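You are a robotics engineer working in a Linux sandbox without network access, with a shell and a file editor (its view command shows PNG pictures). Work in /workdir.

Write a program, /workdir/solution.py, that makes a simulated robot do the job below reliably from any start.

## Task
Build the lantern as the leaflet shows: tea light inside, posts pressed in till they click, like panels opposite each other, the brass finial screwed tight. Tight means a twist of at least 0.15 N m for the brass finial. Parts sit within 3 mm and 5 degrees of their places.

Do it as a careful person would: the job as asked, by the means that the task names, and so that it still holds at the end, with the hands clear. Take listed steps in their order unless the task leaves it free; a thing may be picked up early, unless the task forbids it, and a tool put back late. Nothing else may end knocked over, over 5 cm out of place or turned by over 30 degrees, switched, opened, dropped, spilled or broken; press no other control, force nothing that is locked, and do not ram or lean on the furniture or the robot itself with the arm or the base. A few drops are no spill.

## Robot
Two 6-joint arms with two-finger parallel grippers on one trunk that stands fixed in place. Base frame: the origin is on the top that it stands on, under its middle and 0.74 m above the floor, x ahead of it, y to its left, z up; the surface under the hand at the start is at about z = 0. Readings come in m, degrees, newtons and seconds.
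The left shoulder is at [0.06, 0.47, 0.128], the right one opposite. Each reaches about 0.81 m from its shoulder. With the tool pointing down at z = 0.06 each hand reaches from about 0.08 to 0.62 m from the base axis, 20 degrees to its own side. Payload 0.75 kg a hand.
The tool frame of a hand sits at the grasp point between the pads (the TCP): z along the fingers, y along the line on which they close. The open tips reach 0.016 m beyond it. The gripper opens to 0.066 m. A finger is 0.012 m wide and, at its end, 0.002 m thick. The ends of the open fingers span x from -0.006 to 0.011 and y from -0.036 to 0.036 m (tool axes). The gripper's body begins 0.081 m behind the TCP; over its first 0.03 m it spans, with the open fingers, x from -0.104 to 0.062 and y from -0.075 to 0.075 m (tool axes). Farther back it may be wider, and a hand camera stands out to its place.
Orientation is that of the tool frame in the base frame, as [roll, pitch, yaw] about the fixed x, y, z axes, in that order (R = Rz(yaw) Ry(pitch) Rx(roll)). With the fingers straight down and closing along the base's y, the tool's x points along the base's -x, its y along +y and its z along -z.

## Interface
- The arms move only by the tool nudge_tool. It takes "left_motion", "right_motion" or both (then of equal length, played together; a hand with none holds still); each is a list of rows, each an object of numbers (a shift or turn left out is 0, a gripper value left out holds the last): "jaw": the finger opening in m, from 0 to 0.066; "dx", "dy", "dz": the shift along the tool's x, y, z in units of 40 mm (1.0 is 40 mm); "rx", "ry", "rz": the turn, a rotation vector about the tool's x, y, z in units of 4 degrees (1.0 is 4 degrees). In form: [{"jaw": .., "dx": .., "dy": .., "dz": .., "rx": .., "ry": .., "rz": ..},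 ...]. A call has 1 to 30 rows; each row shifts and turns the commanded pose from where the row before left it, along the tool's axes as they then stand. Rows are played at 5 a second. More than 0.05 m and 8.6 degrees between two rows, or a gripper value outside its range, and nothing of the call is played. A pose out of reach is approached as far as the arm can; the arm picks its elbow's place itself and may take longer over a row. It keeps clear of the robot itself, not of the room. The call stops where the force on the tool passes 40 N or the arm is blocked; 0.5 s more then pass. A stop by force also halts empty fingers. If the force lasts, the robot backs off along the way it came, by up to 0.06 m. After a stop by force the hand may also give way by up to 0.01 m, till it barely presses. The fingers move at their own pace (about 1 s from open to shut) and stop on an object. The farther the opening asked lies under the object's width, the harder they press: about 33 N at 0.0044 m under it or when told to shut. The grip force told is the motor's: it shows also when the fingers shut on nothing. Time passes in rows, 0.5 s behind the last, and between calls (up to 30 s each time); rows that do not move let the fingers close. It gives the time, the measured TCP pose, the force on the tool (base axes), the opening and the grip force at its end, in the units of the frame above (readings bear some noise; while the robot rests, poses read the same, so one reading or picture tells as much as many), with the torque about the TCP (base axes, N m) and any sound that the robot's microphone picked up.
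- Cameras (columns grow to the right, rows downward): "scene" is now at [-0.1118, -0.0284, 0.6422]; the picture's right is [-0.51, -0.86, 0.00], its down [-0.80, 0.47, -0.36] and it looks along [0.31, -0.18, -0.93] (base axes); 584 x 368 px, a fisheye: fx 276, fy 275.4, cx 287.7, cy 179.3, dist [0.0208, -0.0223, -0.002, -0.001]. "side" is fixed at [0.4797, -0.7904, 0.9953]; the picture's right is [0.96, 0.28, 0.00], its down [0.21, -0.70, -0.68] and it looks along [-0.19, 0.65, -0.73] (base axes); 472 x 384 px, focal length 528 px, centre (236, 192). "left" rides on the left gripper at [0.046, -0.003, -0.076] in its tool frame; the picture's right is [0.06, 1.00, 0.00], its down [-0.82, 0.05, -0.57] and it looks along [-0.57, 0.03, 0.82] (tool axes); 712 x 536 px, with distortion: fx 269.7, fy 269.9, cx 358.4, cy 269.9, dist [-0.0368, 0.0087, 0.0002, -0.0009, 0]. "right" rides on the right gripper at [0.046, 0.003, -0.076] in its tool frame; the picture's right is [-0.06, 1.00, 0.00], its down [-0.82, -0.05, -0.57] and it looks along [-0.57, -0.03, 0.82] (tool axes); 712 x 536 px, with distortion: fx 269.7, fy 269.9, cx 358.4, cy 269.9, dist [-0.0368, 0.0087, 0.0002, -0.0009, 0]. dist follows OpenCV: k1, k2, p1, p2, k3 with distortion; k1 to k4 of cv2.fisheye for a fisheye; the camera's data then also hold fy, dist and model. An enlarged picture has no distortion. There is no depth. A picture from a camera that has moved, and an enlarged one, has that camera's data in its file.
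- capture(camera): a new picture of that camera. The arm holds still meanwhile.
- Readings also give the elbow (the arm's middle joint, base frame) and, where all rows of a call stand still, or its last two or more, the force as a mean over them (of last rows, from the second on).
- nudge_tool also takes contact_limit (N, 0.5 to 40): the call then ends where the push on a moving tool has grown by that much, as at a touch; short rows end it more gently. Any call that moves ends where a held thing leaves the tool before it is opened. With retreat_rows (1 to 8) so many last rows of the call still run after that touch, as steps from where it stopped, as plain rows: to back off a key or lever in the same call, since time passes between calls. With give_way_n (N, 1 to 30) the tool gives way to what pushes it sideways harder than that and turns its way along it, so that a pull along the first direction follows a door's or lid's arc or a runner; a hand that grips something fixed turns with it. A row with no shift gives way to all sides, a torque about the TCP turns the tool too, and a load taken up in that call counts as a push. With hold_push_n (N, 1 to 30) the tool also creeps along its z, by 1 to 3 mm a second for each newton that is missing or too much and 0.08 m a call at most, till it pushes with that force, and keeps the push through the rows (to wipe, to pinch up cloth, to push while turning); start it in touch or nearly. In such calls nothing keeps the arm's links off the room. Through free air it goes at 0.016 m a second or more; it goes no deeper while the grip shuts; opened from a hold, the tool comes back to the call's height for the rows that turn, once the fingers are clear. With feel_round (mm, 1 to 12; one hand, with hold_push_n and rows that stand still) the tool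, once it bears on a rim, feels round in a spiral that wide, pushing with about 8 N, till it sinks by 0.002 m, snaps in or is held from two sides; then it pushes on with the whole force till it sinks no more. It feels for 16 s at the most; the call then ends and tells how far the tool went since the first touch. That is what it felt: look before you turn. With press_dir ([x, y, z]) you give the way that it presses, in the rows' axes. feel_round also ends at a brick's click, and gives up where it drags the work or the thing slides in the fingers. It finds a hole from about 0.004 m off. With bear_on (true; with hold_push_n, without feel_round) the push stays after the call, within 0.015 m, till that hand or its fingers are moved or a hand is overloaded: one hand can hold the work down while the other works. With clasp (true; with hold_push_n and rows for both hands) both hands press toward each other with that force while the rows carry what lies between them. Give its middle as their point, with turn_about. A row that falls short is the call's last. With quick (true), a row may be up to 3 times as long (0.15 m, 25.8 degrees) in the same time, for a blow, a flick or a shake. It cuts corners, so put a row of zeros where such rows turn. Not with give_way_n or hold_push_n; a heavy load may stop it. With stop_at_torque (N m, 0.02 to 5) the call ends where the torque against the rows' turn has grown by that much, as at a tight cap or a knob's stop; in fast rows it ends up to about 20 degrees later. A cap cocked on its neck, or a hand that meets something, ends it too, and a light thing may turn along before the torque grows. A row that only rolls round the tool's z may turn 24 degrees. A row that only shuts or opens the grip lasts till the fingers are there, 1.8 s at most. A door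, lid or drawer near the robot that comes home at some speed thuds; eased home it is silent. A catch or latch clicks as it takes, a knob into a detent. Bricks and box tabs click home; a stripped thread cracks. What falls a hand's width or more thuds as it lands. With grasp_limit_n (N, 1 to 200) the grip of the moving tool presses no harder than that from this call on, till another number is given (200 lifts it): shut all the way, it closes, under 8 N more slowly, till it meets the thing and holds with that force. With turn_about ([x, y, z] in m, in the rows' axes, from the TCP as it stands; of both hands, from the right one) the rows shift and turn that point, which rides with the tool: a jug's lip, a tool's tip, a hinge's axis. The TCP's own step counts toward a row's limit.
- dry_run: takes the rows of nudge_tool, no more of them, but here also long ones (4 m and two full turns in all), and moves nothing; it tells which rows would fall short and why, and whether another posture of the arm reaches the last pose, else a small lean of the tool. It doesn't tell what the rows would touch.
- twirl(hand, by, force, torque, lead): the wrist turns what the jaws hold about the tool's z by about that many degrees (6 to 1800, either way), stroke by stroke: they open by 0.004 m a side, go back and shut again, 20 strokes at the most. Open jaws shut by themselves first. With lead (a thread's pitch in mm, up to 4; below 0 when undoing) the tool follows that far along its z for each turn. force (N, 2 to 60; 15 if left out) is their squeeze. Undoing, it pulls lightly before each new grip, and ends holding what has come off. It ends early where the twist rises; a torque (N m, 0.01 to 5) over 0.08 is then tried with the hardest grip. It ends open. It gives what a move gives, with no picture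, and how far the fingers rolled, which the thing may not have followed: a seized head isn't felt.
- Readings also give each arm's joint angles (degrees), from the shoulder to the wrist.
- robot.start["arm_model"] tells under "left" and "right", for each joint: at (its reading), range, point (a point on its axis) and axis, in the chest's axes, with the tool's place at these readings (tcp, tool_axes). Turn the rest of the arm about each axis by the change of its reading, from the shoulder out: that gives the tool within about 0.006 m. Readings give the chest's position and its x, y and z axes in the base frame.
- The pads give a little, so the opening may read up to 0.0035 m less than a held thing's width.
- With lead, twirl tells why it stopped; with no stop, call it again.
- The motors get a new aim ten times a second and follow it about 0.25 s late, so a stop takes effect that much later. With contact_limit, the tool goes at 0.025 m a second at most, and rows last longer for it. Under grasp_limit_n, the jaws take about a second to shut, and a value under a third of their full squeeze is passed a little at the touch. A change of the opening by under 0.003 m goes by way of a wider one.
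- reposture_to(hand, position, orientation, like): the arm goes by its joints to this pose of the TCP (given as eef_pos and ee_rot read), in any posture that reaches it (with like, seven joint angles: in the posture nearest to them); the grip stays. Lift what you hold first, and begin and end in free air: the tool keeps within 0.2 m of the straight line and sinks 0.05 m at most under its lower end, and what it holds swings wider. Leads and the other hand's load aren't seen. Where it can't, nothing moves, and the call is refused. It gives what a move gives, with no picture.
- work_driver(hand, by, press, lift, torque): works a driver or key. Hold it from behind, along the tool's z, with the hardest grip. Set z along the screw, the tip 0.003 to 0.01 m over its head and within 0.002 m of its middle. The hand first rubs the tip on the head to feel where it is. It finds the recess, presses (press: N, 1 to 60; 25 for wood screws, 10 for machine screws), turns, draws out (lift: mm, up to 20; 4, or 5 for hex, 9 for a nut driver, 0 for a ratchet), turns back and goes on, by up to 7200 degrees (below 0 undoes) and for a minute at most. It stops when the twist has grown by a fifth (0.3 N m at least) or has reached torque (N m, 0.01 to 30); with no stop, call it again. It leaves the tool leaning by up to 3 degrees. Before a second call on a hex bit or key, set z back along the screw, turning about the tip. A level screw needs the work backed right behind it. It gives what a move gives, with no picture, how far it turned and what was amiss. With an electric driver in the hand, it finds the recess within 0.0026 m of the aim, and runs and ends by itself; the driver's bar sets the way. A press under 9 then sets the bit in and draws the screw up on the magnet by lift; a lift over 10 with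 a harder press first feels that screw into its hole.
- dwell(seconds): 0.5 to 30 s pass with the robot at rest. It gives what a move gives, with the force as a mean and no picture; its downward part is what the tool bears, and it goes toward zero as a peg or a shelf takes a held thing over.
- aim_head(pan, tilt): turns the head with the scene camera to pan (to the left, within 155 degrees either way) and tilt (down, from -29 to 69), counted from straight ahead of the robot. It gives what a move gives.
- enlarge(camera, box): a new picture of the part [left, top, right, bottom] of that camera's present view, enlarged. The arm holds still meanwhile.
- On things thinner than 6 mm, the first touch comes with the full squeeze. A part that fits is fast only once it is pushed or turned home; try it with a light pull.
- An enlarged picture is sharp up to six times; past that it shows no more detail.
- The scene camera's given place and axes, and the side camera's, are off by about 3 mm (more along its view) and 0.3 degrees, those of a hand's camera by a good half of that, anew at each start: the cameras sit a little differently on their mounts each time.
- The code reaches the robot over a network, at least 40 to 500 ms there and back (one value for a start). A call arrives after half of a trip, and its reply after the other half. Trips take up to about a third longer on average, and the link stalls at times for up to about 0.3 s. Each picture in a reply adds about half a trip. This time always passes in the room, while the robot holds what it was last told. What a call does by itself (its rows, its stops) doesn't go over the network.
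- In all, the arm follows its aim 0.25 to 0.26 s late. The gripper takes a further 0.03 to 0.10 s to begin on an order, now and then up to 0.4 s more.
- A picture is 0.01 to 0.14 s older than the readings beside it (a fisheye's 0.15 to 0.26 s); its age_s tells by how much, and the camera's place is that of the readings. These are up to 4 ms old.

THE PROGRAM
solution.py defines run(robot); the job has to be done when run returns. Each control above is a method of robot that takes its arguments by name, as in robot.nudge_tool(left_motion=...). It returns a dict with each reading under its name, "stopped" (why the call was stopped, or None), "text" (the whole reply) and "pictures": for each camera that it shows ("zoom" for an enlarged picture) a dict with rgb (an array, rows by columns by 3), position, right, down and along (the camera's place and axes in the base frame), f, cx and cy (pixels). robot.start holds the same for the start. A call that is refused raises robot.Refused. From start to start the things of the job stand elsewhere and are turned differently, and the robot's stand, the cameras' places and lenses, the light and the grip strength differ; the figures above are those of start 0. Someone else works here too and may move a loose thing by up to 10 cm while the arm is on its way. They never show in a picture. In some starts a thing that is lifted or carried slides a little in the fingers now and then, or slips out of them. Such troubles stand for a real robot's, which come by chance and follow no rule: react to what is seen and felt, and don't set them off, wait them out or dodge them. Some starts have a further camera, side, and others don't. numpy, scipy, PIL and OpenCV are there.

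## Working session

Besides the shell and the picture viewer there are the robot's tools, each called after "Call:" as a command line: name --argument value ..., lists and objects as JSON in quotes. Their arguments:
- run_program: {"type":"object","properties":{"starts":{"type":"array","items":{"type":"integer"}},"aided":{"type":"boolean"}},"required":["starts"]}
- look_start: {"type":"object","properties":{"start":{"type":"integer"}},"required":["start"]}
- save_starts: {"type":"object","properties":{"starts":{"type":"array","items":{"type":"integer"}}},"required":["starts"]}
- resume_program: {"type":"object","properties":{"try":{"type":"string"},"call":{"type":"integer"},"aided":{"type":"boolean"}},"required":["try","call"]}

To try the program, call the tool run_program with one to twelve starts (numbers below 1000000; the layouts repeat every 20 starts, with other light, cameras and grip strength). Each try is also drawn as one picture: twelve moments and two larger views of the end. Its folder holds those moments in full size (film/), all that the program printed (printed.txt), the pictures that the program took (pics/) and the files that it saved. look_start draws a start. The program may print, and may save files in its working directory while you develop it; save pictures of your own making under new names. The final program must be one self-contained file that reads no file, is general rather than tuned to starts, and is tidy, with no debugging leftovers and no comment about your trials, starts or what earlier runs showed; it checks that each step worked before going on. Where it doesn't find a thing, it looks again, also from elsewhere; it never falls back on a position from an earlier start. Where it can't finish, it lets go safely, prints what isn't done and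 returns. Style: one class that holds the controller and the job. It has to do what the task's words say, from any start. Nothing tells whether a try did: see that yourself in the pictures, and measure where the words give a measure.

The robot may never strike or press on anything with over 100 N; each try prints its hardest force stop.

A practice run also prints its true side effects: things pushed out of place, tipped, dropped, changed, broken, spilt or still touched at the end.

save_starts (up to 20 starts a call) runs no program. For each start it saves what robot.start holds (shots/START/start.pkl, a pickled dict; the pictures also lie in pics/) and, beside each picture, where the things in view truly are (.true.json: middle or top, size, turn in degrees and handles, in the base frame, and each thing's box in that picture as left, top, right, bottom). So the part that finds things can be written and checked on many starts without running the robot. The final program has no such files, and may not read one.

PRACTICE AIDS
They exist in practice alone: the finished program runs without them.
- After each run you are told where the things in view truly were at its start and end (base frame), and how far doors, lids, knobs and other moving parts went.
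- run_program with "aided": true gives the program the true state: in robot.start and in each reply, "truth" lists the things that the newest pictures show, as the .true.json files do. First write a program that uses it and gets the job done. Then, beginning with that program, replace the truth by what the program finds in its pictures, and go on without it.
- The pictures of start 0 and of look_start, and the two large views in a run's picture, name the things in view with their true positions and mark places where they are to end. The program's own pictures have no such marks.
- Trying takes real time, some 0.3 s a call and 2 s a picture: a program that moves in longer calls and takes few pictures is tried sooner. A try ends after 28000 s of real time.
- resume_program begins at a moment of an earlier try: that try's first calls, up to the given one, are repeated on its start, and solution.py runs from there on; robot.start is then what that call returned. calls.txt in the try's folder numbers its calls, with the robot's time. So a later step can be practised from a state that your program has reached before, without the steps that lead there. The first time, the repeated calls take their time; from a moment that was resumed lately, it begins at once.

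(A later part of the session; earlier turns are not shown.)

```bash
cd /workdir; cat dev/n.sh dev/taps.py; grep -h -A2 -B3 "HEARD.*snap" runs/033_start40[02]/notes.txt | head -70; grep -h HEARD runs/033_*/notes.txt | sed 's/^\[[^]]*\] //' | sort | uniq -c | sort -rn | head -30
```

```text
sed 's/  */ /g; s/\[ /[/g' runs/$1/notes.txt | sed "s/np.float64//g" | cut -c1-170
import sys,pickle,re,glob
exec(''.join(open(f'/workdir/src/{n}.py').read() for n in('a_geom','b_vision','c_arm'))+'\n'+open('/workdir/dev/dv.py').read())
out=[]
for run in sorted(glob.glob('/workdir/runs/033_start*')):
    L=pickle.load(open(run+'/log.pkl','rb')); s=int(run.split('start')[1])%20
    x=Lantern(SimpleNamespace(start=pickle.load(open(f'/workdir/shots/{s}/start.pkl','rb'))))
    tally=0
    for l in open(run+'/notes.txt'):
        m=re.match(r'\[(\d+) \d+s\] PRESS \((-?1), (-?1)\) (\w+) \[(.*?)\] \S+ (\d)',l)
        if m: corner=(int(m[2]),int(m[3])); h=m[4]; tally=int(m[6]); tl=[float(v) for v in m[5].split()]
        if '] near' in l: near=[float(v) for v in re.search(r'\[([^]]*)\] \[',l[8:].split('near')[1])[1].split()]
        m=re.match(r'\[(\d+) \d+s\]\s+tapped (\S+)',l)
        if m:
            n=int(m[1]); a,b=L[n-2],L[n-1]
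            x.readings.update(a['r']); qa=x.posture(h); Ta=x.read_pose(h); la=x.joints(h,a['aim'][h])-qa
            x.readings.update(b['r']); qb=x.posture(h); Tb=x.read_pose(h)
            q=qa.copy(); q[1]=qb[1]; P=x.links(h,q)[7]; rad=np.array([np.cos(qa[0]),np.sin(qa[0]),0]); tan=np.cross(UP,rad)
            d=(carry(Tb,UP*0.016)-carry(P,UP*0.016))*1000; heard=b['r'].get('heard','')
            out.append(dict(run=run[-3:],h=h,corner=corner,depth=float(m[2]),tally=tally,snap=heard.count('snap'),pop=heard.count('pop'),rad=d@rad,tan=d@tan,dq=(qb-qa)/DEG,q=qa/DEG,lag=la/DEG,near=near,tl=tl,heard=heard,F=a['r'][h+'_wrist_force']))
pickle.dump(out,open('/tmp/taps.pkl','wb'))
[73 179s]   move [ 0.   0.3 -1.  -8. ] -> [-0.6 -4.2] -6.0 [-0.7, 2.1, 4.6]
[74 180s]   move [  0.    0.3  -1.  -10.5] -> [-0.4 -4.4] -7.7 [0.1, 2.4, 6.3]
[75 181s] pressed 4 1.0 [-0.1, -0.5, 6.2]
[76 182s] HEARD snap
[76 182s] pressed 7 -0.0 [0.2, -0.5, 13.1]
[81 186s] fit base [ 0.1  0.6  9.   0.  -0.1  0.1] d [ 0.1  0.2 -0.  -0.  -0.   0.1] 0.38 1.0 525 
--
[96 220s]   move [ 8.  -1.5 -1.5 -2.4] -> [0.7 1.1] -2.6 [-2.6, -8.4, -0.6]
[97 222s]   move [ 8.  -1.5 -1.5 -7.9] -> [0.8 0.5] -6.8 [-0.3, -3.3, 6.6]
[98 224s]   move [ 0.   0.8  0.5 -8. ] -> [ 0.3 -0.2] -8.4 [4.8, 9.9, 0.5]
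[99 225s] HEARD snap
[99 225s]   move [  0.    0.8   0.5 -10.5] -> [ 0.  -0.1] -9.8 [-0.8, 0.3, 8.6]
[104 229s] fit base [ 0.4  0.7  9.   0.1 -0.  -0.1] d [-0.   0.2 -0.   0.   0.   0. ] 0.33 1.0 1187 
--
[119 268s]   move [ 8.  -1.5 -1.5 -2.4] -> [0.6 0.8] -2.3 [-3.7, 12.0, -2.0]
[120 269s]   move [ 8.  -1.5 -1.5 -7.9] -> [1.2 0.2] -5.9 [1.1, 1.9, 6.3]
[121 271s]   move [ 0.   1.2  0.2 -8. ] -> [ 0.9 -1.1] -8.8 [6.0, -10.8, 1.2]
[122 272s] HEARD snap
[122 272s]   move [  0.    1.2   0.2 -10.5] -> [ 0.7 -0.7] -9.9 [-2.2, 0.7, 3.0]
[127 277s] fit base [ 0.1  0.6  9.1  0.1  0.  -0.1] d [ 0.  -0.1  0.  -0.   0.  -0.1] 0.32 1.0 1152 
--
[141 307s]   move [ 8.  -1.5 -1.5 -2.4] -> [0.5 0.4] -3.0 [-2.2, 12.9, -0.8]
[142 309s]   move [ 8.  -1.5 -1.5 -7.9] -> [1. 0.] -5.5 [2.0, 0.1, 6.9]
[143 311s]   move [ 0.  1.  0. -8.] -> [ 0.9 -0.8] -9.0 [3.3, -11.3, 2.7]
[144 312s] HEARD snap
[144 312s]   move [  0.    1.    0.  -10.5] -> [ 0.6 -0.6] -10.0 [1.4, -4.1, 7.3]
[149 316s] fit base [ 0.1  0.4  9.1  0.  -0.  -0.1] d [ 0.1 -0.2  0.1 -0.  -0.  -0.2] 0.32 1.0 1625 
--
[480 971s] fit roof [ -0.1  -0.6 137.1   0.3  -0.1  -0.7] d [ 0.  -0.2  0.2  0.  -0.   0. ] 0.45 1.0 129 
[481 974s] near [-0.   0.8  4.1] [ 0.4 -0.4 -0.2]
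[482 976s] near [0.  1.1 1.1] [ 0.1  0.  -0.1]
[483 978s] HEARD snap
[483 978s]  tapped 0.007 1
[483 978s] PRESS (-1, -1) right [ -45.7  -44.2  163.9 -179.9    0.3  -90.7] 0.9 1
[485 985s] fit roof [ -0.6   0.1 136.9   0.3  -0.1  -0.6] d [-0.5  0.7 -0.2  0.   0.   0.1] 0.35 1.0 147 
[486 987s] near [ 1.  -1.  -0.2] [-0.3 -0.2  0.1]
[487 990s] HEARD snap
[487 990s]  tapped 0.007 2
[487 990s] PRESS (1, 1) right [ 45.8  44.5 164.4 179.7   0.1 179.4] 1.4 2
--
[496 1016s] near [ 0.5 -3.3 -0.6] [-0.1 -0.1 -0. ]
[497 1018s] near [-0.5 -1.7  1.8] [-0.3 -0.1 -0.1]
[498 1020s] near [ 0.4 -0.3 -1.4] [-0.2 -0.2 -0. ]
[499 1022s] HEARD snap
[499 1022s]  tapped 0.007 3
[499 1022s] PRESS (1, -1) right [ 45.  -45.5 163.8 179.7   0.1 179.2] 0.9 3
--
[519 1080s] PRESS (1, -1) right [ 45.3 -45.2 163.3 179.8   0.1 179.3] 0.9 0
[521 1087s] fit roof [  0.1   0.5 136.1   0.2  -0.1  -0.7] d [ 0.2  0.1 -0.2 -0.   0.  -0. ] 0.45 1.0 132 
[522 1090s] near [0.4 0.7 0.3] [-0.  -0.   0.2]
[523 1093s] HEARD snap
[523 1093s]  tapped 0.01 1
[523 1093s] PRESS (-1, -1) right [ -45.4  -43.   163.  -179.9    0.2  -90.7] 0.9 1
[525 1099s] fit roof [ -0.1   1.  136.2   0.2  -0.1  -0.6] d [-0.2  0.5  0.1 -0.  -0.   0.1] 0.36 1.0 136 
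[526 1102s] near [ 0.1 -0.3  0.2] [ 0.1 -0.1  0. ]
[527 1105s] HEARD snap, pop
[527 1105s]  tapped 0.01 1
[527 1105s] PRESS (1, 1) right [ 46.4  45.4 163.5 179.8   0.1 179.4] 1.5 1
--
[535 1129s] fit roof [  0.2   1.  136.4   0.2  -0.1  -0.4] d [-0.3  0.1  0.  -0.  -0.   0.1] 0.42 1.0 136 
[536 1132s] near [-1.  -0.7  4. ] [0.1 0.  0.2]
[537 1134s] near [-0.5 -0.8  1.7] [ 0.1 -0.1  0.2]
[538 1136s] HEARD snap
[538 1136s]  tapped 0.01 2
[538 1136s] PRESS (1, -1) right [ 45.8 -44.5 163.4 179.8   0.1 179.6] 0.9 2
--
[546 1161s]  tapped 0.01 1
[546 1161s] PRESS (1, 1) right [ 46.7  45.6 163.5 179.8   0.1 179.5] 1.5 1
[548 1168s] fit roof [  0.6   1.  136.3   0.2  -0.1  -0.6] d [ 0.2 -0.1  0.2 -0.  -0.  -0.1] 0.41 1.0 121 
[549 1171s] HEARD snap
    197 HEARD snap
    105 HEARD pop
     30 HEARD pop, pop
     23 HEARD snap, pop
      9 HEARD pop, snap
      5 HEARD snap, pop, pop
      4 HEARD snap, snap
      2 HEARD pop, pop, snap
      1 HEARD pop, pop, pop
```

```bash
cd /workdir; tail -75 runs/033_start411/notes.txt | cut -c1-220
```

```text
[235 455s] near [ 1.2  0.6 -2.1] [-0.2  0.  -0.2]
[236 457s] near [ 0.9  0.5 -1.3] [-0.1 -0.2 -0.2]
[237 459s] near [ 0.2 -1.2 -1.1] [0.1 0.  0.3]
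[238 460s] TRY tree panel 0.114 [  0.5  -1.3 114.7   0.1   0.1   0.3] [  0.1   0.2 110.2   0.2   0.1   0.2] [9.7, 17.2, 5.2] IN
[239 462s] near [-0.3 -0.5  0.8] [0.2 0.  0.2]
[240 463s] TRY tree panel 0.106 [ -0.1  -0.6 108.6   0.2   0.1   0.2] [  0.4   0.6 102.5   0.1  -0.2  -0. ] [9.6, 15.6, 4.3] IN
[241 470s] HEARD pop, pop
[241 470s] down [-0.8 -0.4  6.2  0.4 -0.4  0. ] [1.0, 2.0, 2.5]
[246 474s] fit base [ 1.8  0.5  9.2  0.1 -0.  -2.8] d [ 0.1 -0.1  0.1  0.   0.  -0.1] 0.26 1.0 1965 
[246 474s] fit panel 3 [ -0.6 -47.5  30.9   0.3  -0.   -2.8] d [-0.  -0.1 -0.3  0.2 -0.   0. ] 0.49 1.0 91 
[246 474s] fit panel 3 [ -0.6 -47.7  35.    0.1  -0.1  -2.8] d [-0.1 -0.3 -1.1  0.1 -0.1  0. ] 0.45 1.0 106 
[246 474s] fit panel 3 [  0.3 -46.9 137.1   1.2   0.7  -1.3] d [ 0.9  0.5 -0.   1.2  0.7  1.5] 0.27 1.0 171 
[246 474s] SEATED panel 3 [-0.  -0.1 -0.3  0.2 -0.   0. ] True
[246 474s] checkpoint 6
[247 474s] fit roof [122.2 222.9   9.3   0.1   0.2   3. ] d [-0.1 -0.3 -0.   0.  -0.  -0. ] 0.45 0.97 476 
[247 474s] fit copper step [-181.    61.8    0.6    0.1    0.1 -179.9] d [-0.6 -0.4 -0.   0.   0.  -0.1] 0.4 0.06 154 
[247 474s] fit black step [ 151.7 -207.6    9.1    0.2    0.2   27.3] d [0. 0. 0. 0. 0. 0.] 0.0 0.5 0 **
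[247 474s] fit finial [-217.5 -191.3    0.1    0.2    0.3   -2.4] d [ 0.  -0.2  0.   0.   0.   0. ] 0.39 0.98 172 
[247 474s] PLAN panel 2 right [  -5.9 -207.5   96.7 -179.3   20.   -89.5] 1.0
[249 483s] fit panel 2 [  -3.8 -205.2    9.    -2.     0.    90.6] d [ 1.   0.   0.  -0.  -1.3  0.4] 0.44 1.0 113 
[251 487s] near [0.5 0.5 0.6] [-0.  -0.   0.2]
[252 488s] gripped [ 1.4  0.8  0.2  0.2 -0.4  0.1] 0.0017
[256 497s] fit panel 2 [ 50.7   1.  156.2  -0.3   0.2  86.9] d [-0.1  0.8 -1.  -0.3  0.2 -0. ] 0.48 1.0 275 
[256 497s] fit base [ 2.1  0.7  9.2  0.1  0.  -2.9] d [ 0.3  0.1 -0.   0.   0.  -0.1] 0.24 1.0 1630 **
[256 497s] fit base [ 2.1  0.7  9.2  0.1  0.  -2.9] d [ 0.3  0.1 -0.   0.   0.  -0.1] 0.24 1.0 1628 **
[257 501s] near [ 0.1  1.1 -4.6] [-0.4  0.3 -0.2]
[258 503s] near [ 0.6 -0.2 -3.7] [-0.2  0.3  0. ]
[259 504s] near [ 0.9  0.1 -1.5] [ 0.1  0.1 -0.3]
[260 506s] near [-0.4  0.2  0.5] [0.2 0.1 0.3]
[261 508s] TRY sunburst panel 0.114 [  0.5  -0.3 116.3   0.1   0.1   0.3] [ -0.4   1.6 110.8   0.1   0.1   0.3] [12.4, 15.9, 6.9] IN
[262 509s] near [ 0.3 -0.5 -0.8] [-0.2 -0.2 -0.1]
[263 511s] TRY sunburst panel 0.106 [  1.2  -1.  107.   -0.3  -0.2  -0.1] [ -1.1   0.6 102.5   0.1   0.1  -0.1] [12.0, 17.0, 6.8] IN
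[264 517s] down [-0.8  3.4 14.   1.3 -0.7  0.1] [4.0, 4.0, 4.6]
[269 521s] fit base [ 1.9  0.6  9.2  0.1 -0.  -2.7] d [ 0.1  0.1 -0.   0.  -0.   0.1] 0.25 1.0 2190 
[269 521s] fit panel 2 [49.2 -1.7 31.9 -1.3  0.  89.2] d [-0.7  0.   0.6 -0.2 -1.3  1.9] 0.13 1.0 135 **
[269 521s] fit panel 2 [49.1 -2.  36.  -1.6 -0.7 89.6] d [-0.8 -0.3 -0.2  0.6 -1.6  2.2] 0.15 1.0 153 **
[269 521s] fit panel 2 [ 49.6  -4.2 138.7  -0.3  -2.6  87.6] d [-0.3 -2.5  1.4  2.5 -0.4  0.3] 0.18 1.0 210 **
[269 521s] SEATED panel 2 [-0.7  0.   0.6 -0.2 -1.3  1.9] False
[272 534s] fit base [ 2.   0.7  9.2  0.1 -0.  -2.7] d [ 0.1  0.1 -0.  -0.  -0.  -0.1] 0.25 1.0 3079 
[272 534s] fit panel 2 [51.7 -1.7 32.7  3.   0.1 85.6] d [ 1.8 -0.1  1.5  0.1  3.1 -1.6] 0.13 1.0 217 **
[272 534s] fit panel 2 [51.7 -2.3 37.2  2.5 -1.1 86.7] d [ 1.8 -0.7  0.9  1.2  2.4 -0.5] 0.15 1.0 232 **
[272 534s] fit panel 2 [ 49.6  -4.3 138.3   0.7  -2.5  89.3] d [-0.4 -2.6  1.   2.4  0.7  2. ] 0.18 1.0 224 **
[272 534s] SEATED panel 2 [ 1.8 -0.1  1.5  0.1  3.1 -1.6] False
[275 543s] CRASH Traceback (most recent call last):
  File "solution.py", line 1903, in run
    try: main(x)
         ~~~~^^^
  File "solution.py", line 1910, in main
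    x.build(); x.note('END',x.clicks,len(x.steps),dict(x.setbacks),x.tr())
    ~~~~~~~^^
  File "solution.py", line 1803, in build
    self.persist(self.fit_next)
    ~~~~~~~~~~~~^^^^^^^^^^^^^^^
  File "solution.py", line 1789, in persist
    return action(*arguments)
  File "solution.py", line 1751, in fit_next
    if not self.settle(plan):
           ~~~~~~~~~~~^^^^^^
  File "solution.py", line 1726, in settle
    self.find(name)
    ~~~~~~~~~^^^^^^
  File "solution.py", line 1106, in find
    seen = self.search(name, views) if views else None
           ~~~~~~~~~~~^^^^^^^^^^^^^
  File "solution.py", line 1887, in search
    try: r=super().search(name,views)
           ~~~~~~~~~~~~~~^^^^^^^^^^^^
  File "solution.py", line 1079, in search
    for places in likely_places(form, self.screen(name, views), floors):
                  ~~~~~~~~~~~~~^^^^^^^^^^^^^^^^^^^^^^^^^^^^^^^^^^^^^^^^
  File "solution.py", line 508, in likely_places
    votes, counts = votes + clear * (sample(view.colours[form.colour], pixels(view, cells)) - 0.4), counts + clear
                                            ~~~~~~~~~~~~^^^^^^^^^^^^^
KeyError: None
```

```bash
cd /workdir; sh dev/n.sh 033_start411 | sed -n '/checkpoint 8/,/checkpoint 6/p' | grep -v "fit \(roof\|copper\|black\|finial\)" | head -70; ls runs/033_start411 | tr '\n' ' '; ls runs/033_start411/pics | tail -12
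```

```text
[195 371s] checkpoint 8
[196 371s] PLAN panel 1 left [-58.2 -200.2 110.4 179.2 39.8 89.7] 3.1
[198 380s] fit panel 1 [-56.3 -204.9 9. -1.7 -0.1 89.8] d [0.8 0.1 -0. -0.1 -1.1 -0.4] 0.42 1.0 106 
[200 384s] near [1.3 -0.8 1.1] [-0. -0. 0.2]
[201 386s] near [-0.6 -0.5 0.2] [0. -0.2 -0. ]
[202 387s] gripped [1.4 -1.6 1.3 -0.4 -0.4 0.2] 0.0021
[206 396s] fit panel 1 [-8.9 49.4 151.4 -0.2 -3.2 177.3] d [-4.4 0. 0.9 0. 2.5 -0. ] 0.38 1.0 193 
[206 396s] fit base [-1.5 1.2 9.2 0. -0. -1.5] d [-0.1 0.1 0. -0. -0. -0.1] 0.32 1.0 1747 
[207 400s] near [-1.8 -0.2 -0.9] [-0.2 0.1 -0.2]
[208 401s] near [-0.9 -1.4 2.8] [-0.3 -0.2 -0.3]
[209 403s] near [0.7 0.1 2.6] [-0.4 0.1 0.2]
[210 405s] near [-0.9 -0.8 1. ] [-0.2 0.2 0.1]
[211 406s] TRY tree panel 0.114 [-0.4 -0.5 117.2 -0.3 0.2 0.2] [-0.9 -0.4 109.4 -0. -0.1 -0.3] [1.2, -1.9, 4.5] IN
[212 408s] HEARD pop
[212 408s] near [0.1 -1.5 -1.2] [-0.2 -0.1 -0.4]
[213 410s] near [1.2 0.6 -1.5] [0.1 0. -0.1]
[214 412s] near [0.9 0.2 1.3] [0. 0. 0.3]
[215 414s] near [-0.4 0.2 -3.6] [0.3 0.1 -0.1]
[216 415s] HEARD snap
[216 415s] TRY tree panel 0.106 [0. 0.5 104.6 0.2 0.1 -0.1] [0.1 0.4 104. 0.3 -0.3 -0.2] [1.0, -7.6, 6.9] IN
[217 421s] HEARD pop, pop
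[217 421s] down [-9.5 -4.5 6.7 -0.5 -0.1 -1.1] [-4.9, -0.3, 10.6]
[222 425s] fit base [1.5 0.6 9.1 0. -0. -2.7] d [3.1 -0.6 -0. -0. 0. -1.1] 0.29 1.0 1596 
[222 425s] fit panel 1 [3.7 47.3 30.9 2.3 -0. -4.7] d [-0.1 -1.3 -0.2 2.3 -0.2 -2.1] 0.49 1.0 50 
[222 425s] fit panel 1 [3.7 47.2 36.3 2.5 -0.1 -5. ] d [-0.1 -1.4 0.2 2.5 -0.2 -2.3] 0.47 1.0 59 
[222 425s] fit panel 1 [3.7 45.9 137. 1.8 0.1 -4.7] d [-0.1 -2.6 -0.1 1.8 -0. -2. ] 0.28 1.0 114 
[222 425s] SEATED panel 1 [-0.1 -1.3 -0.2 2.3 -0.2 -2.1] True
[222 425s] checkpoint 7
[223 425s] PLAN panel 3 right [46.3 -204.4 73. -179.5 0.1 -90.1] 0.4
[226 438s] fit panel 3 [47.5 -205.9 9. -1.6 0.3 89.8] d [0.7 -0.7 0. -0.4 -1.1 -0. ] 0.34 1.0 141 
[228 442s] near [1. 0.9 0.5] [0. -0.2 -0.1]
[229 442s] gripped [1.7 1.5 0.2 0.1 -0.4 0. ] 0.0019
[233 450s] fit panel 3 [-2.1 -44.7 156. 0.1 0.2 -2.8] d [-0.9 1. -0.8 0.1 0.3 -0.3] 0.44 1.0 232 
[233 450s] fit base [1.7 0.7 9.2 0. -0. -2.7] d [0.2 0.1 0. 0. -0. -0.1] 0.24 1.0 1998 
[234 453s] near [1.7 -0.1 -3.2] [-0.3 0.3 -0.2]
[235 455s] near [1.2 0.6 -2.1] [-0.2 0. -0.2]
[236 457s] near [0.9 0.5 -1.3] [-0.1 -0.2 -0.2]
[237 459s] near [0.2 -1.2 -1.1] [0.1 0. 0.3]
[238 460s] TRY tree panel 0.114 [0.5 -1.3 114.7 0.1 0.1 0.3] [0.1 0.2 110.2 0.2 0.1 0.2] [9.7, 17.2, 5.2] IN
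[239 462s] near [-0.3 -0.5 0.8] [0.2 0. 0.2]
[240 463s] TRY tree panel 0.106 [-0.1 -0.6 108.6 0.2 0.1 0.2] [0.4 0.6 102.5 0.1 -0.2 -0. ] [9.6, 15.6, 4.3] IN
[241 470s] HEARD pop, pop
[241 470s] down [-0.8 -0.4 6.2 0.4 -0.4 0. ] [1.0, 2.0, 2.5]
[246 474s] fit base [1.8 0.5 9.2 0.1 -0. -2.8] d [0.1 -0.1 0.1 0. 0. -0.1] 0.26 1.0 1965 
[246 474s] fit panel 3 [-0.6 -47.5 30.9 0.3 -0. -2.8] d [-0. -0.1 -0.3 0.2 -0. 0. ] 0.49 1.0 91 
[246 474s] fit panel 3 [-0.6 -47.7 35. 0.1 -0.1 -2.8] d [-0.1 -0.3 -1.1 0.1 -0.1 0. ] 0.45 1.0 106 
[246 474s] fit panel 3 [0.3 -46.9 137.1 1.2 0.7 -1.3] d [0.9 0.5 -0. 1.2 0.7 1.5] 0.27 1.0 171 
[246 474s] SEATED panel 3 [-0. -0.1 -0.3 0.2 -0. 0. ] True
[246 474s] checkpoint 6
calls.txt ck_10.pkl ck_11.pkl ck_12.pkl ck_6.pkl ck_7.pkl ck_8.pkl ck_9.pkl film film.png fit_006_base.png fit_022_base.png fit_022_panel1.png fit_022_panel2.png fit_022_panel3.png fit_022_panel4.png fit_022_post1.png fit_022_post2.png fit_022_post3.png fit_022_post4.png fit_024_copperstep.png fit_032_copperstep.png fit_042_copperstep.png fit_045_tealight.png fit_053_base.png fit_053_tealight.png fit_060_base.png fit_060_tealight.png fit_067_base.png fit_067_tealight.png fit_081_base.png fit_081_tealight.png fit_085_post3.png fit_093_base.png fit_093_post3.png fit_106_base.png fit_106_post3.png fit_109_post4.png fit_116_base.png fit_116_post4.png fit_124_base.png fit_124_post4.png fit_131_base.png fit_131_post4.png fit_148_base.png fit_148_post4.png fit_151_post1.png fit_159_base.png fit_159_post1.png fit_173_base.png fit_173_post1.png fit_176_post2.png fit_184_base.png fit_184_post2.png fit_195_base.png fit_195_post2.png fit_198_panel1.png fit_206_base.png fit_206_panel1.png fit_222_base.png fit_222_panel1.png fit_226_panel3.png fit_233_base.png fit_233_panel3.png fit_246_base.png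 fit_246_panel3.png fit_249_panel2.png fit_256_base.png fit_256_panel2.png fit_269_base.png fit_269_panel2.png fit_272_base.png fit_272_panel2.png log.pkl notes.txt pics printed.txt search_022_blackstep.png search_022_copperstep.png search_022_finial.png search_022_roof.png search_022_tealight.png solution.py 291_zoom.json
291_zoom.png
304_zoom.json
304_zoom.png
305_zoom.json
305_zoom.png
309_zoom.json
309_zoom.png
311_zoom.json
311_zoom.png
312_zoom.json
312_zoom.png
```

View /workdir/runs/033_start411/fit_269_panel2.png

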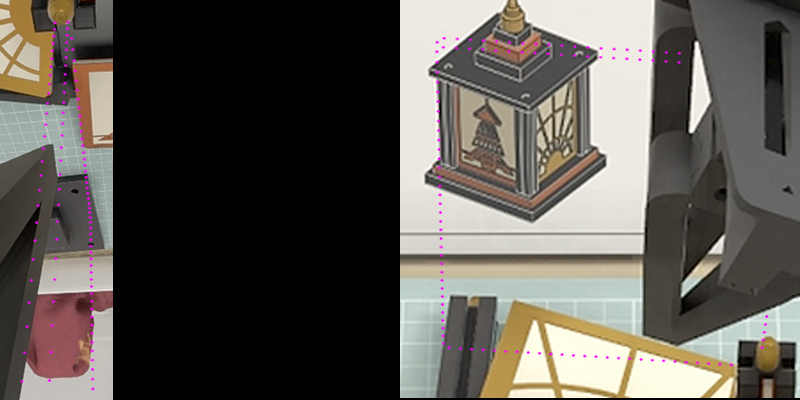

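View /workdir/runs/033_start411/fit_256_panel2.png

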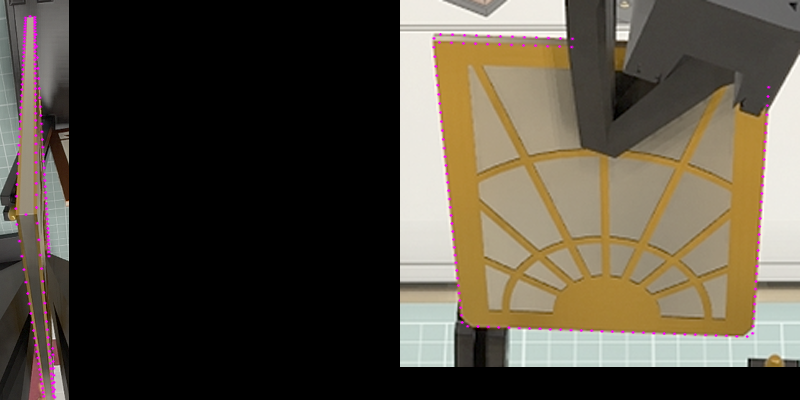

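```bash
cd /workdir; for s in 400 402 403 406 407 409 410 411 412 415 416 418; do echo "== $s"; sh dev/n.sh 033_start$s | grep -B0 "TRY .* panel\|\] down\|HEARD.*pop" | awk '/tapped|PRESS/{exit} {print}' | head -24 | grep -A1 "panel" | grep -v "^--" | sed 's/TRY [a-z]* panel//' | cut -c1-130; done | head -120
```

```text
== 400
[164 356s]  0.114 [0.6 -0.8 115.2 -0.1 0. -0. ] [-0.3 0.3 109.2 -0.1 0. -0. ] [8.8, 20.6, 7.1] IN
[167 361s]  0.106 [1. 0.2 107. 0. -0.3 -0. ] [-0.2 -0.3 101.5 -0.1 0. -0.1] [8.4, 19.6, 6.3] IN
[168 368s] HEARD pop
[187 405s]  0.114 [0.4 -0.1 115.5 -0. 0.2 -0. ] [0.1 -0.3 109.6 -0. 0.2 -0.1] [7.3, 11.8, 5.0] IN
[192 414s]  0.106 [0.5 0.4 109.8 0.3 -0.1 -0.1] [0.1 0.8 102.5 0.3 -0.1 -0.1] [2.7, 2.1, 4.3] IN
[193 421s] down [-0.5 0.5 -0.4 0.3 -0.2 -0. ] [2.1, 1.7, 6.7]
[211 456s]  0.114 [0.2 -0.3 115.6 -0.3 0.1 -0.1] [0.4 1.2 108.6 -0.1 0.1 -0.2] [10.0, 13.5, 4.7] IN
[212 458s] HEARD pop
[214 462s]  0.106 [0.3 -0.3 107.1 -0.3 0.1 -0.2] [0. 1.1 100.9 0. -0. -0.2] [9.5, 13.7, 5.5] IN
[215 468s] down [-0.5 1.5 3.6 0.3 -0.2 0.4] [0.8, 0.2, 5.3]
[232 501s]  0.114 [0.7 -0.1 116.2 -0.1 0. -0.4] [0.2 0.8 110.2 -0.1 0. 0. ] [4.6, 10.4, 4.0] IN
[234 504s]  0.106 [0.5 -0. 106.2 -0.2 -0.1 -0.2] [-0.1 0.2 99.1 -0.1 0. -0.1] [6.5, 14.3, 3.9] IN
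[235 511s] down [-0.9 1.2 0.4 -0.2 0.1 0.3] [1.1, 1.3, 6.3]
== 402
[180 372s]  0.114 [-0.3 -0.6 116.5 -0.3 0. -0.1] [-0.2 -0.3 109.6 -0.2 0.1 -0.2] [0.0, -1.5, 3.4] IN
[185 381s]  0.106 [-1.1 -0.9 108.6 -0.1 0.1 -0.1] [0.5 -0.7 102.8 -0.2 0.1 -0.2] [-0.1, -0.5, 4.7] IN
[186 387s] HEARD pop
[205 422s]  0.114 [-1.1 -0.3 115.1 0. 0. -0.2] [-0.7 0.6 110.1 0. -0.1 -0.2] [3.9, -13.9, 3.8] IN
[210 431s]  0.106 [-0.5 -0.4 106.5 0.1 0. -0.2] [-0.5 -0.3 101.8 0. 0.1 -0.1] [3.2, -10.2, 2.7] IN
[211 437s] down [-0.5 -1. 2. -0.3 0.2 0.5] [-1.2, -1.1, 4.8]
[228 467s]  0.114 [-0.8 -0. 116.9 -0.4 -0.3 -0.1] [-0.8 0.2 113. -0.2 0.1 -0. ] [-0.1, -0.5, 4.4] blocked
[233 476s]  0.114 [0.3 -0.5 116.4 -0.1 -0.1 -0.3] [0.2 1. 109.3 0.2 0. 0.1] [1.3, -1.8, 3.4] IN
[235 479s]  0.106 [-0.4 0.5 107.6 0.1 0.1 0. ] [-0.2 0.3 102.1 0.1 0.1 0.3] [1.7, -3.0, 3.6] IN
[236 485s] HEARD pop
[257 526s]  0.114 [0.5 -0.3 114.3 -0.1 0. 0.1] [1.8 0.7 109.8 0. -0.1 -0.1] [9.3, 20.8, 6.3] IN
[259 529s]  0.106 [-0.3 0.9 107.4 0.1 0.2 -0.1] [-0. 0.2 101.1 0.1 0.2 -0.1] [7.5, 21.3, 5.6] IN
[260 535s] HEARD pop
== 403
[159 309s]  0.114 [2. -1. 116.4 0.1 -0.1 -0.2] [0.1 0.5 110. -0. 0. 0.1] [8.4, 21.0, 7.0] IN
[164 318s]  0.106 [1.4 -0.7 104.8 -0.3 -0.1 -0.2] [-0.2 0. 100.8 0.1 0.1 0.1] [8.3, 20.1, 7.0] IN
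[165 324s] HEARD pop, pop
[182 355s]  0.114 [0.4 0.4 114.1 -0.2 0.1 -0.2] [-0.7 -0.8 110. 0.1 -0.1 -0.2] [8.5, 12.9, 3.5] IN
[187 363s]  0.106 [-0.4 -1. 109.3 0.1 -0. -0. ] [0. 0.4 102.6 0.2 -0.1 -0. ] [1.6, 0.4, 4.1] IN
[188 370s] down [0.1 0.3 -0.3 0.2 -0.1 -0.1] [3.1, 3.1, 8.7]
[208 406s]  0.114 [1.1 0.3 115. 0.2 0. -0.1] [-0.3 1. 110.6 0.1 0.1 0.1] [10.1, 13.6, 4.9] IN
[209 408s] HEARD pop
[211 411s]  0.106 [0.7 0.1 108.3 -0.1 -0.3 -0. ] [-1.5 1.2 102.4 0. 0.2 -0. ] [9.0, 14.0, 6.0] IN
[212 417s] down [-0.8 1.4 5. 0.5 -0.2 0.1] [0.5, 1.3, 5.0]
[231 450s]  0.114 [0.7 -0. 115.5 0.1 0.1 -0. ] [0. -0.1 107.9 -0.1 0. 0.2] [4.6, 11.3, 3.9] IN
[233 454s]  0.106 [0.2 -0.1 106.3 -0.2 0.2 -0.1] [0.2 1.3 102.1 -0.1 -0.3 0.2] [5.1, 10.0, 4.0] IN
== 406
[175 376s]  0.114 [0.7 0.7 116.8 -0.1 0.3 -0. ] [-1. 0.2 109.7 0.1 -0.2 0.1] [1.4, -0.6, 4.0] IN
[177 379s]  0.106 [-0.3 -0.4 107.8 -0. -0.1 0.1] [-0.9 0.6 100.7 0. 0.1 0. ] [1.1, -4.0, 2.7] IN
[178 385s] HEARD pop, pop
[199 428s]  0.114 [1.5 -0. 115.5 0.1 0.1 -0.1] [0.2 -0.1 107.4 -0.1 0.2 -0.3] [8.2, 14.6, 4.8] IN
[200 430s] HEARD pop
[203 436s]  0.106 [0.7 -0.2 106.4 -0.2 0. -0.1] [-0.2 0.2 97.7 -0.1 0.2 -0.1] [7.7, 16.6, 4.9] IN
[204 442s] HEARD pop
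[225 484s]  0.114 [-0.5 -0.6 120.9 0.3 0.2 -0. ] [-0.4 -0.1 106.1 -0.2 0.4 -0.1] [11.3, 19.0, 6.9] IN
[230 493s]  0.106 [0.1 0.1 109.9 0.1 0. -0.2] [-0.4 -0.7 98.8 -0.2 0.1 0.1] [11.2, 19.9, 6.4] IN
[231 500s] down [-0.5 -0.3 4.1 0.7 -0.4 -0.3] [2.0, 2.3, 3.7]
[251 538s]  0.114 [1.6 -0.6 115.2 -0.2 0. -0.1] [-0.8 1. 111.6 0. 0. 0.1] [5.4, 14.0, 5.7] IN
[254 543s]  0.106 [0.2 -0. 106.9 0.1 0. 0. ] [-0.3 0.6 103.1 0.2 0. 0.1] [5.7, 15.6, 4.6] IN
[255 550s] down [0.5 1.3 4.9 0.4 -0.2 -0. ] [-0.2, 0.9, 4.2]
== 407
[181 394s]  0.114 [-1.5 -0.2 118. -0.1 0.2 -0.1] [-0. -0.8 111.1 -0.2 0.1 0. ] [-0.6, -2.0, 4.6] IN
[185 401s]  0.106 [-0.6 -0.6 108.4 0.1 0. -0.1] [0.2 -0.2 101.9 -0.1 0.2 -0.1] [-0.3, -2.6, 4.0] IN
[186 408s] HEARD pop
[206 448s]  0.114 [-0.5 -0.1 116.3 -0.2 -0.3 0. ] [0.4 0.2 109.1 0.2 -0.2 0.2] [8.1, 15.9, 3.3] IN
[211 457s]  0.106 [-0.8 -0.3 108.7 -0.1 0. 0.1] [0.2 -0.8 100.8 -0.2 0. 0.1] [6.2, 11.5, 4.6] IN
[212 464s] HEARD pop, pop
[231 502s]  0.114 [-0.3 0.2 117. 0. -0.1 0.1] [1.3 0.4 109.6 0. -0.2 -0.2] [13.0, 16.9, 6.4] IN
[234 508s]  0.106 [-0.1 0.8 107.2 0. -0.2 0.1] [1.1 0. 102.4 0.1 -0.3 0.1] [11.4, 16.4, 6.0] IN
[235 514s] down [1.4 -0.6 8.2 0.5 -0.3 -0.2] [0.6, 1.1, 4.6]
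[256 554s]  0.114 [-1. 0.5 114.1 -0.1 0.2 -0. ] [0.8 -0.4 108.2 -0.3 -0.2 -0.2] [6.9, 17.7, 5.0] IN
[260 562s]  0.106 [-0.5 0.5 106.9 0. -0.3 -0.1] [0.1 -0.4 103.5 0. 0.1 -0.1] [5.9, 15.1, 5.2] IN
[261 568s] down [0.5 -0.6 5.4 0.6 -0. -0.4] [-1.0, 0.7, 3.6]
== 409
[201 399s]  0.114 [0.3 0.7 116.1 -0.1 -0. 0.2] [-1.2 -0.1 108.6 0.1 -0. -0.1] [1.3, -2.2, 4.5] IN
[204 404s]  0.106 [-0.1 0.2 107.2 -0. 0.1 0.2] [-0.4 0.6 102.3 0.2 0.1 -0.1] [1.0, -3.5, 4.2] IN
[205 410s] HEARD pop, pop
[227 455s]  0.114 [-1.5 0.2 118.8 0.2 -0.2 0.2] [0.4 0.2 107.8 -0.2 0.2 -0.1] [8.3, 21.2, 6.9] IN
[229 458s]  0.106 [-0.6 0.7 107. -0.2 0.2 -0. ] [-0.8 0.1 100.8 -0.3 0.2 0.1] [6.9, 22.0, 6.2] IN
[230 464s] HEARD pop, pop
[250 504s]  0.114 [-0.4 0.6 115.9 0.3 -0.3 0. ] [0.8 0.2 112.1 0.3 -0.2 0.1] [8.1, 15.0, 5.0] blocked
[255 514s]  0.114 [-0.2 0.9 118.6 0.2 -0.2 0.1] [-0.1 -0.1 108.4 -0.1 0.3 -0.3] [7.8, 12.6, 5.5] IN
[259 521s]  0.106 [-0.5 -0. 106.9 -0.2 0.1 0.1] [-0.3 -0.2 101.3 -0.3 0.2 -0. ] [7.7, 13.6, 5.0] IN
[260 527s] down [1. 0.6 3.9 0.3 0.3 -0.1] [-0.5, 1.3, 4.9]
[281 566s]  0.114 [1.4 1.5 115.7 0.1 -0. 0.1] [1.2 -0.1 108.2 0.1 -0. 0. ] [6.6, 17.1, 5.7] IN
[283 569s]  0.106 [-0.6 -0.5 107.9 -0. 0.1 -0. ] [-0.1 0.4 102. 0.1 0.2 0.1] [4.6, 17.4, 4.6] IN
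[284 576s] down [1.1 1.3 6.1 0.7 0.1 -0.5] [-0.2, 0.8, 5.3]
== 410
[161 335s]  0.114 [-0.9 -1.1 117. -0.3 0.1 -0.4] [-0.5 0.6 109.3 0.1 0.2 0.3] [1.0, -1.7, 4.0] IN
[162 337s] HEARD pop
[166 344s]  0.106 [-0.5 -0.2 107.6 -0.2 0.2 -0.1] [0.9 1.2 103.3 -0. -0.1 0.2] [0.4, -3.0, 5.1] IN
[167 351s] down [0.1 -4.1 10. -0.9 -0.6 -0.3] [-3.5, -1.9, 12.6]
[188 394s]  0.114 [-0.5 0.1 116.8 -0.2 -0.2 0.2] [0.4 0.2 109.2 -0.1 0.1 -0.2] [7.6, 15.0, 3.7] IN
[191 399s]  0.106 [-0.2 0.1 108.4 -0. -0.2 0.3] [-0.8 -0.3 101.4 0.1 0.2 -0.1] [7.0, 15.8, 4.4] IN
[192 405s] down [-0.3 1. 5.8 0.5 0.1 -0.4] [-0.3, 2.7, 8.0]
[211 443s]  0.114 [-0.6 0.7 115.9 -0.2 0.3 -0. ] [0.1 -0.5 107.6 -0.3 0. 0.1] [11.1, 18.6, 6.8] IN
[214 448s]  0.106 [-1.5 0.1 107.5 -0.2 0. 0.1] [0. -0.3 100.8 -0.2 0.1 -0.1] [9.4, 18.2, 5.0] IN
[215 454s] down [0.8 -0.3 5.7 1. -0.3 -0.3] [1.7, 3.3, 3.8]
[235 492s]  0.114 [-0.5 0.4 115.8 -0.1 0. -0.1] [0.3 -0.2 108.8 -0.2 -0. -0.1] [5.3, 16.1, 4.9] IN
[238 497s]  0.106 [-0.3 0.2 107.5 -0.1 -0.1 0. ] [-0.1 0.2 100.8 -0.1 -0.2 0.2] [4.8, 14.5, 3.9] IN
[239 504s] HEARD pop
== 411
[211 406s]  0.114 [-0.4 -0.5 117.2 -0.3 0.2 0.2] [-0.9 -0.4 109.4 -0. -0.1 -0.3] [1.2, -1.9, 4.5] IN
[212 408s] HEARD pop
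[216 415s]  0.106 [0. 0.5 104.6 0.2 0.1 -0.1] [0.1 0.4 104. 0.3 -0.3 -0.2] [1.0, -7.6, 6.9] IN
[217 421s] HEARD pop, pop
[238 460s]  0.114 [0.5 -1.3 114.7 0.1 0.1 0.3] [0.1 0.2 110.2 0.2 0.1 0.2] [9.7, 17.2, 5.2] IN
[240 463s]  0.106 [-0.1 -0.6 108.6 0.2 0.1 0.2] [0.4 0.6 102.5 0.1 -0.2 -0. ] [9.6, 15.6, 4.3] IN
[241 470s] HEARD pop, pop
[261 508s]  0.114 [0.5 -0.3 116.3 0.1 0.1 0.3] [-0.4 1.6 110.8 0.1 0.1 0.3] [12.4, 15.9, 6.9] IN
[263 511s]  0.106 [1.2 -1. 107. -0.3 -0.2 -0.1] [-1.1 0.6 102.5 0.1 0.1 -0.1] [12.0, 17.0, 6.8] IN
[264 517s] down [-0.8 3.4 14. 1.3 -0.7 0.1] [4.0, 4.0, 4.6]
== 412
[152 326s]  0.114 [1.4 -0.2 117.1 -0.2 -0.1 0.2] [0.1 -0.6 110.9 -0.1 -0.2 -0.3] [1.0, -1.7, 4.8] IN
[156 334s]  0.106 [0.6 0.6 108.1 -0.1 -0.1 0.1] [-0.3 -0.7 102.3 0.1 -0.1 -0.2] [0.7, -2.6, 4.4] IN
[157 340s] down [-0.4 -0.1 0.7 -0. -0. -0.4] [0.2, -1.6, 3.7]
[179 383s]  0.114 [1.1 0. 114.9 -0.1 0. -0.1] [-0.3 -0.2 110.6 0. -0.1 -0. ] [4.5, 16.9, 5.6] IN
[180 385s] HEARD pop
[181 386s]  0.106 [0.4 -0.4 107.7 0.1 0. -0.1] [-0.2 0.2 101.9 0. 0.1 -0.2] [5.1, 19.5, 6.6] IN
[182 393s] HEARD pop
[201 428s]  0.114 [1.2 -0. 114.7 -0.1 0. -0.1] [-0.5 0.5 109.2 0. 0. -0.2] [8.8, 20.8, 7.1] IN
[203 431s]  0.106 [0.6 -0.7 106.8 -0.2 0. -0.3] [0.9 0.7 102. 0.2 -0.1 0. ] [8.4, 20.4, 6.8] IN
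[204 438s] down [0.7 1.4 6.8 0.4 -0.5 0. ] [0.7, 2.0, 4.5]
[224 474s]  0.114 [1.1 -0.5 115.8 -0.1 0.3 -0.1] [0.3 -0.2 108.1 0.1 -0.1 -0. ] [5.6, 21.8, 5.6] IN
[227 479s]  0.106 [1. -0.5 108.1 0.1 0.1 -0.3] [0.1 0.5 102.4 0.1 0.1 -0.2] [3.5, 17.7, 5.2] IN
```

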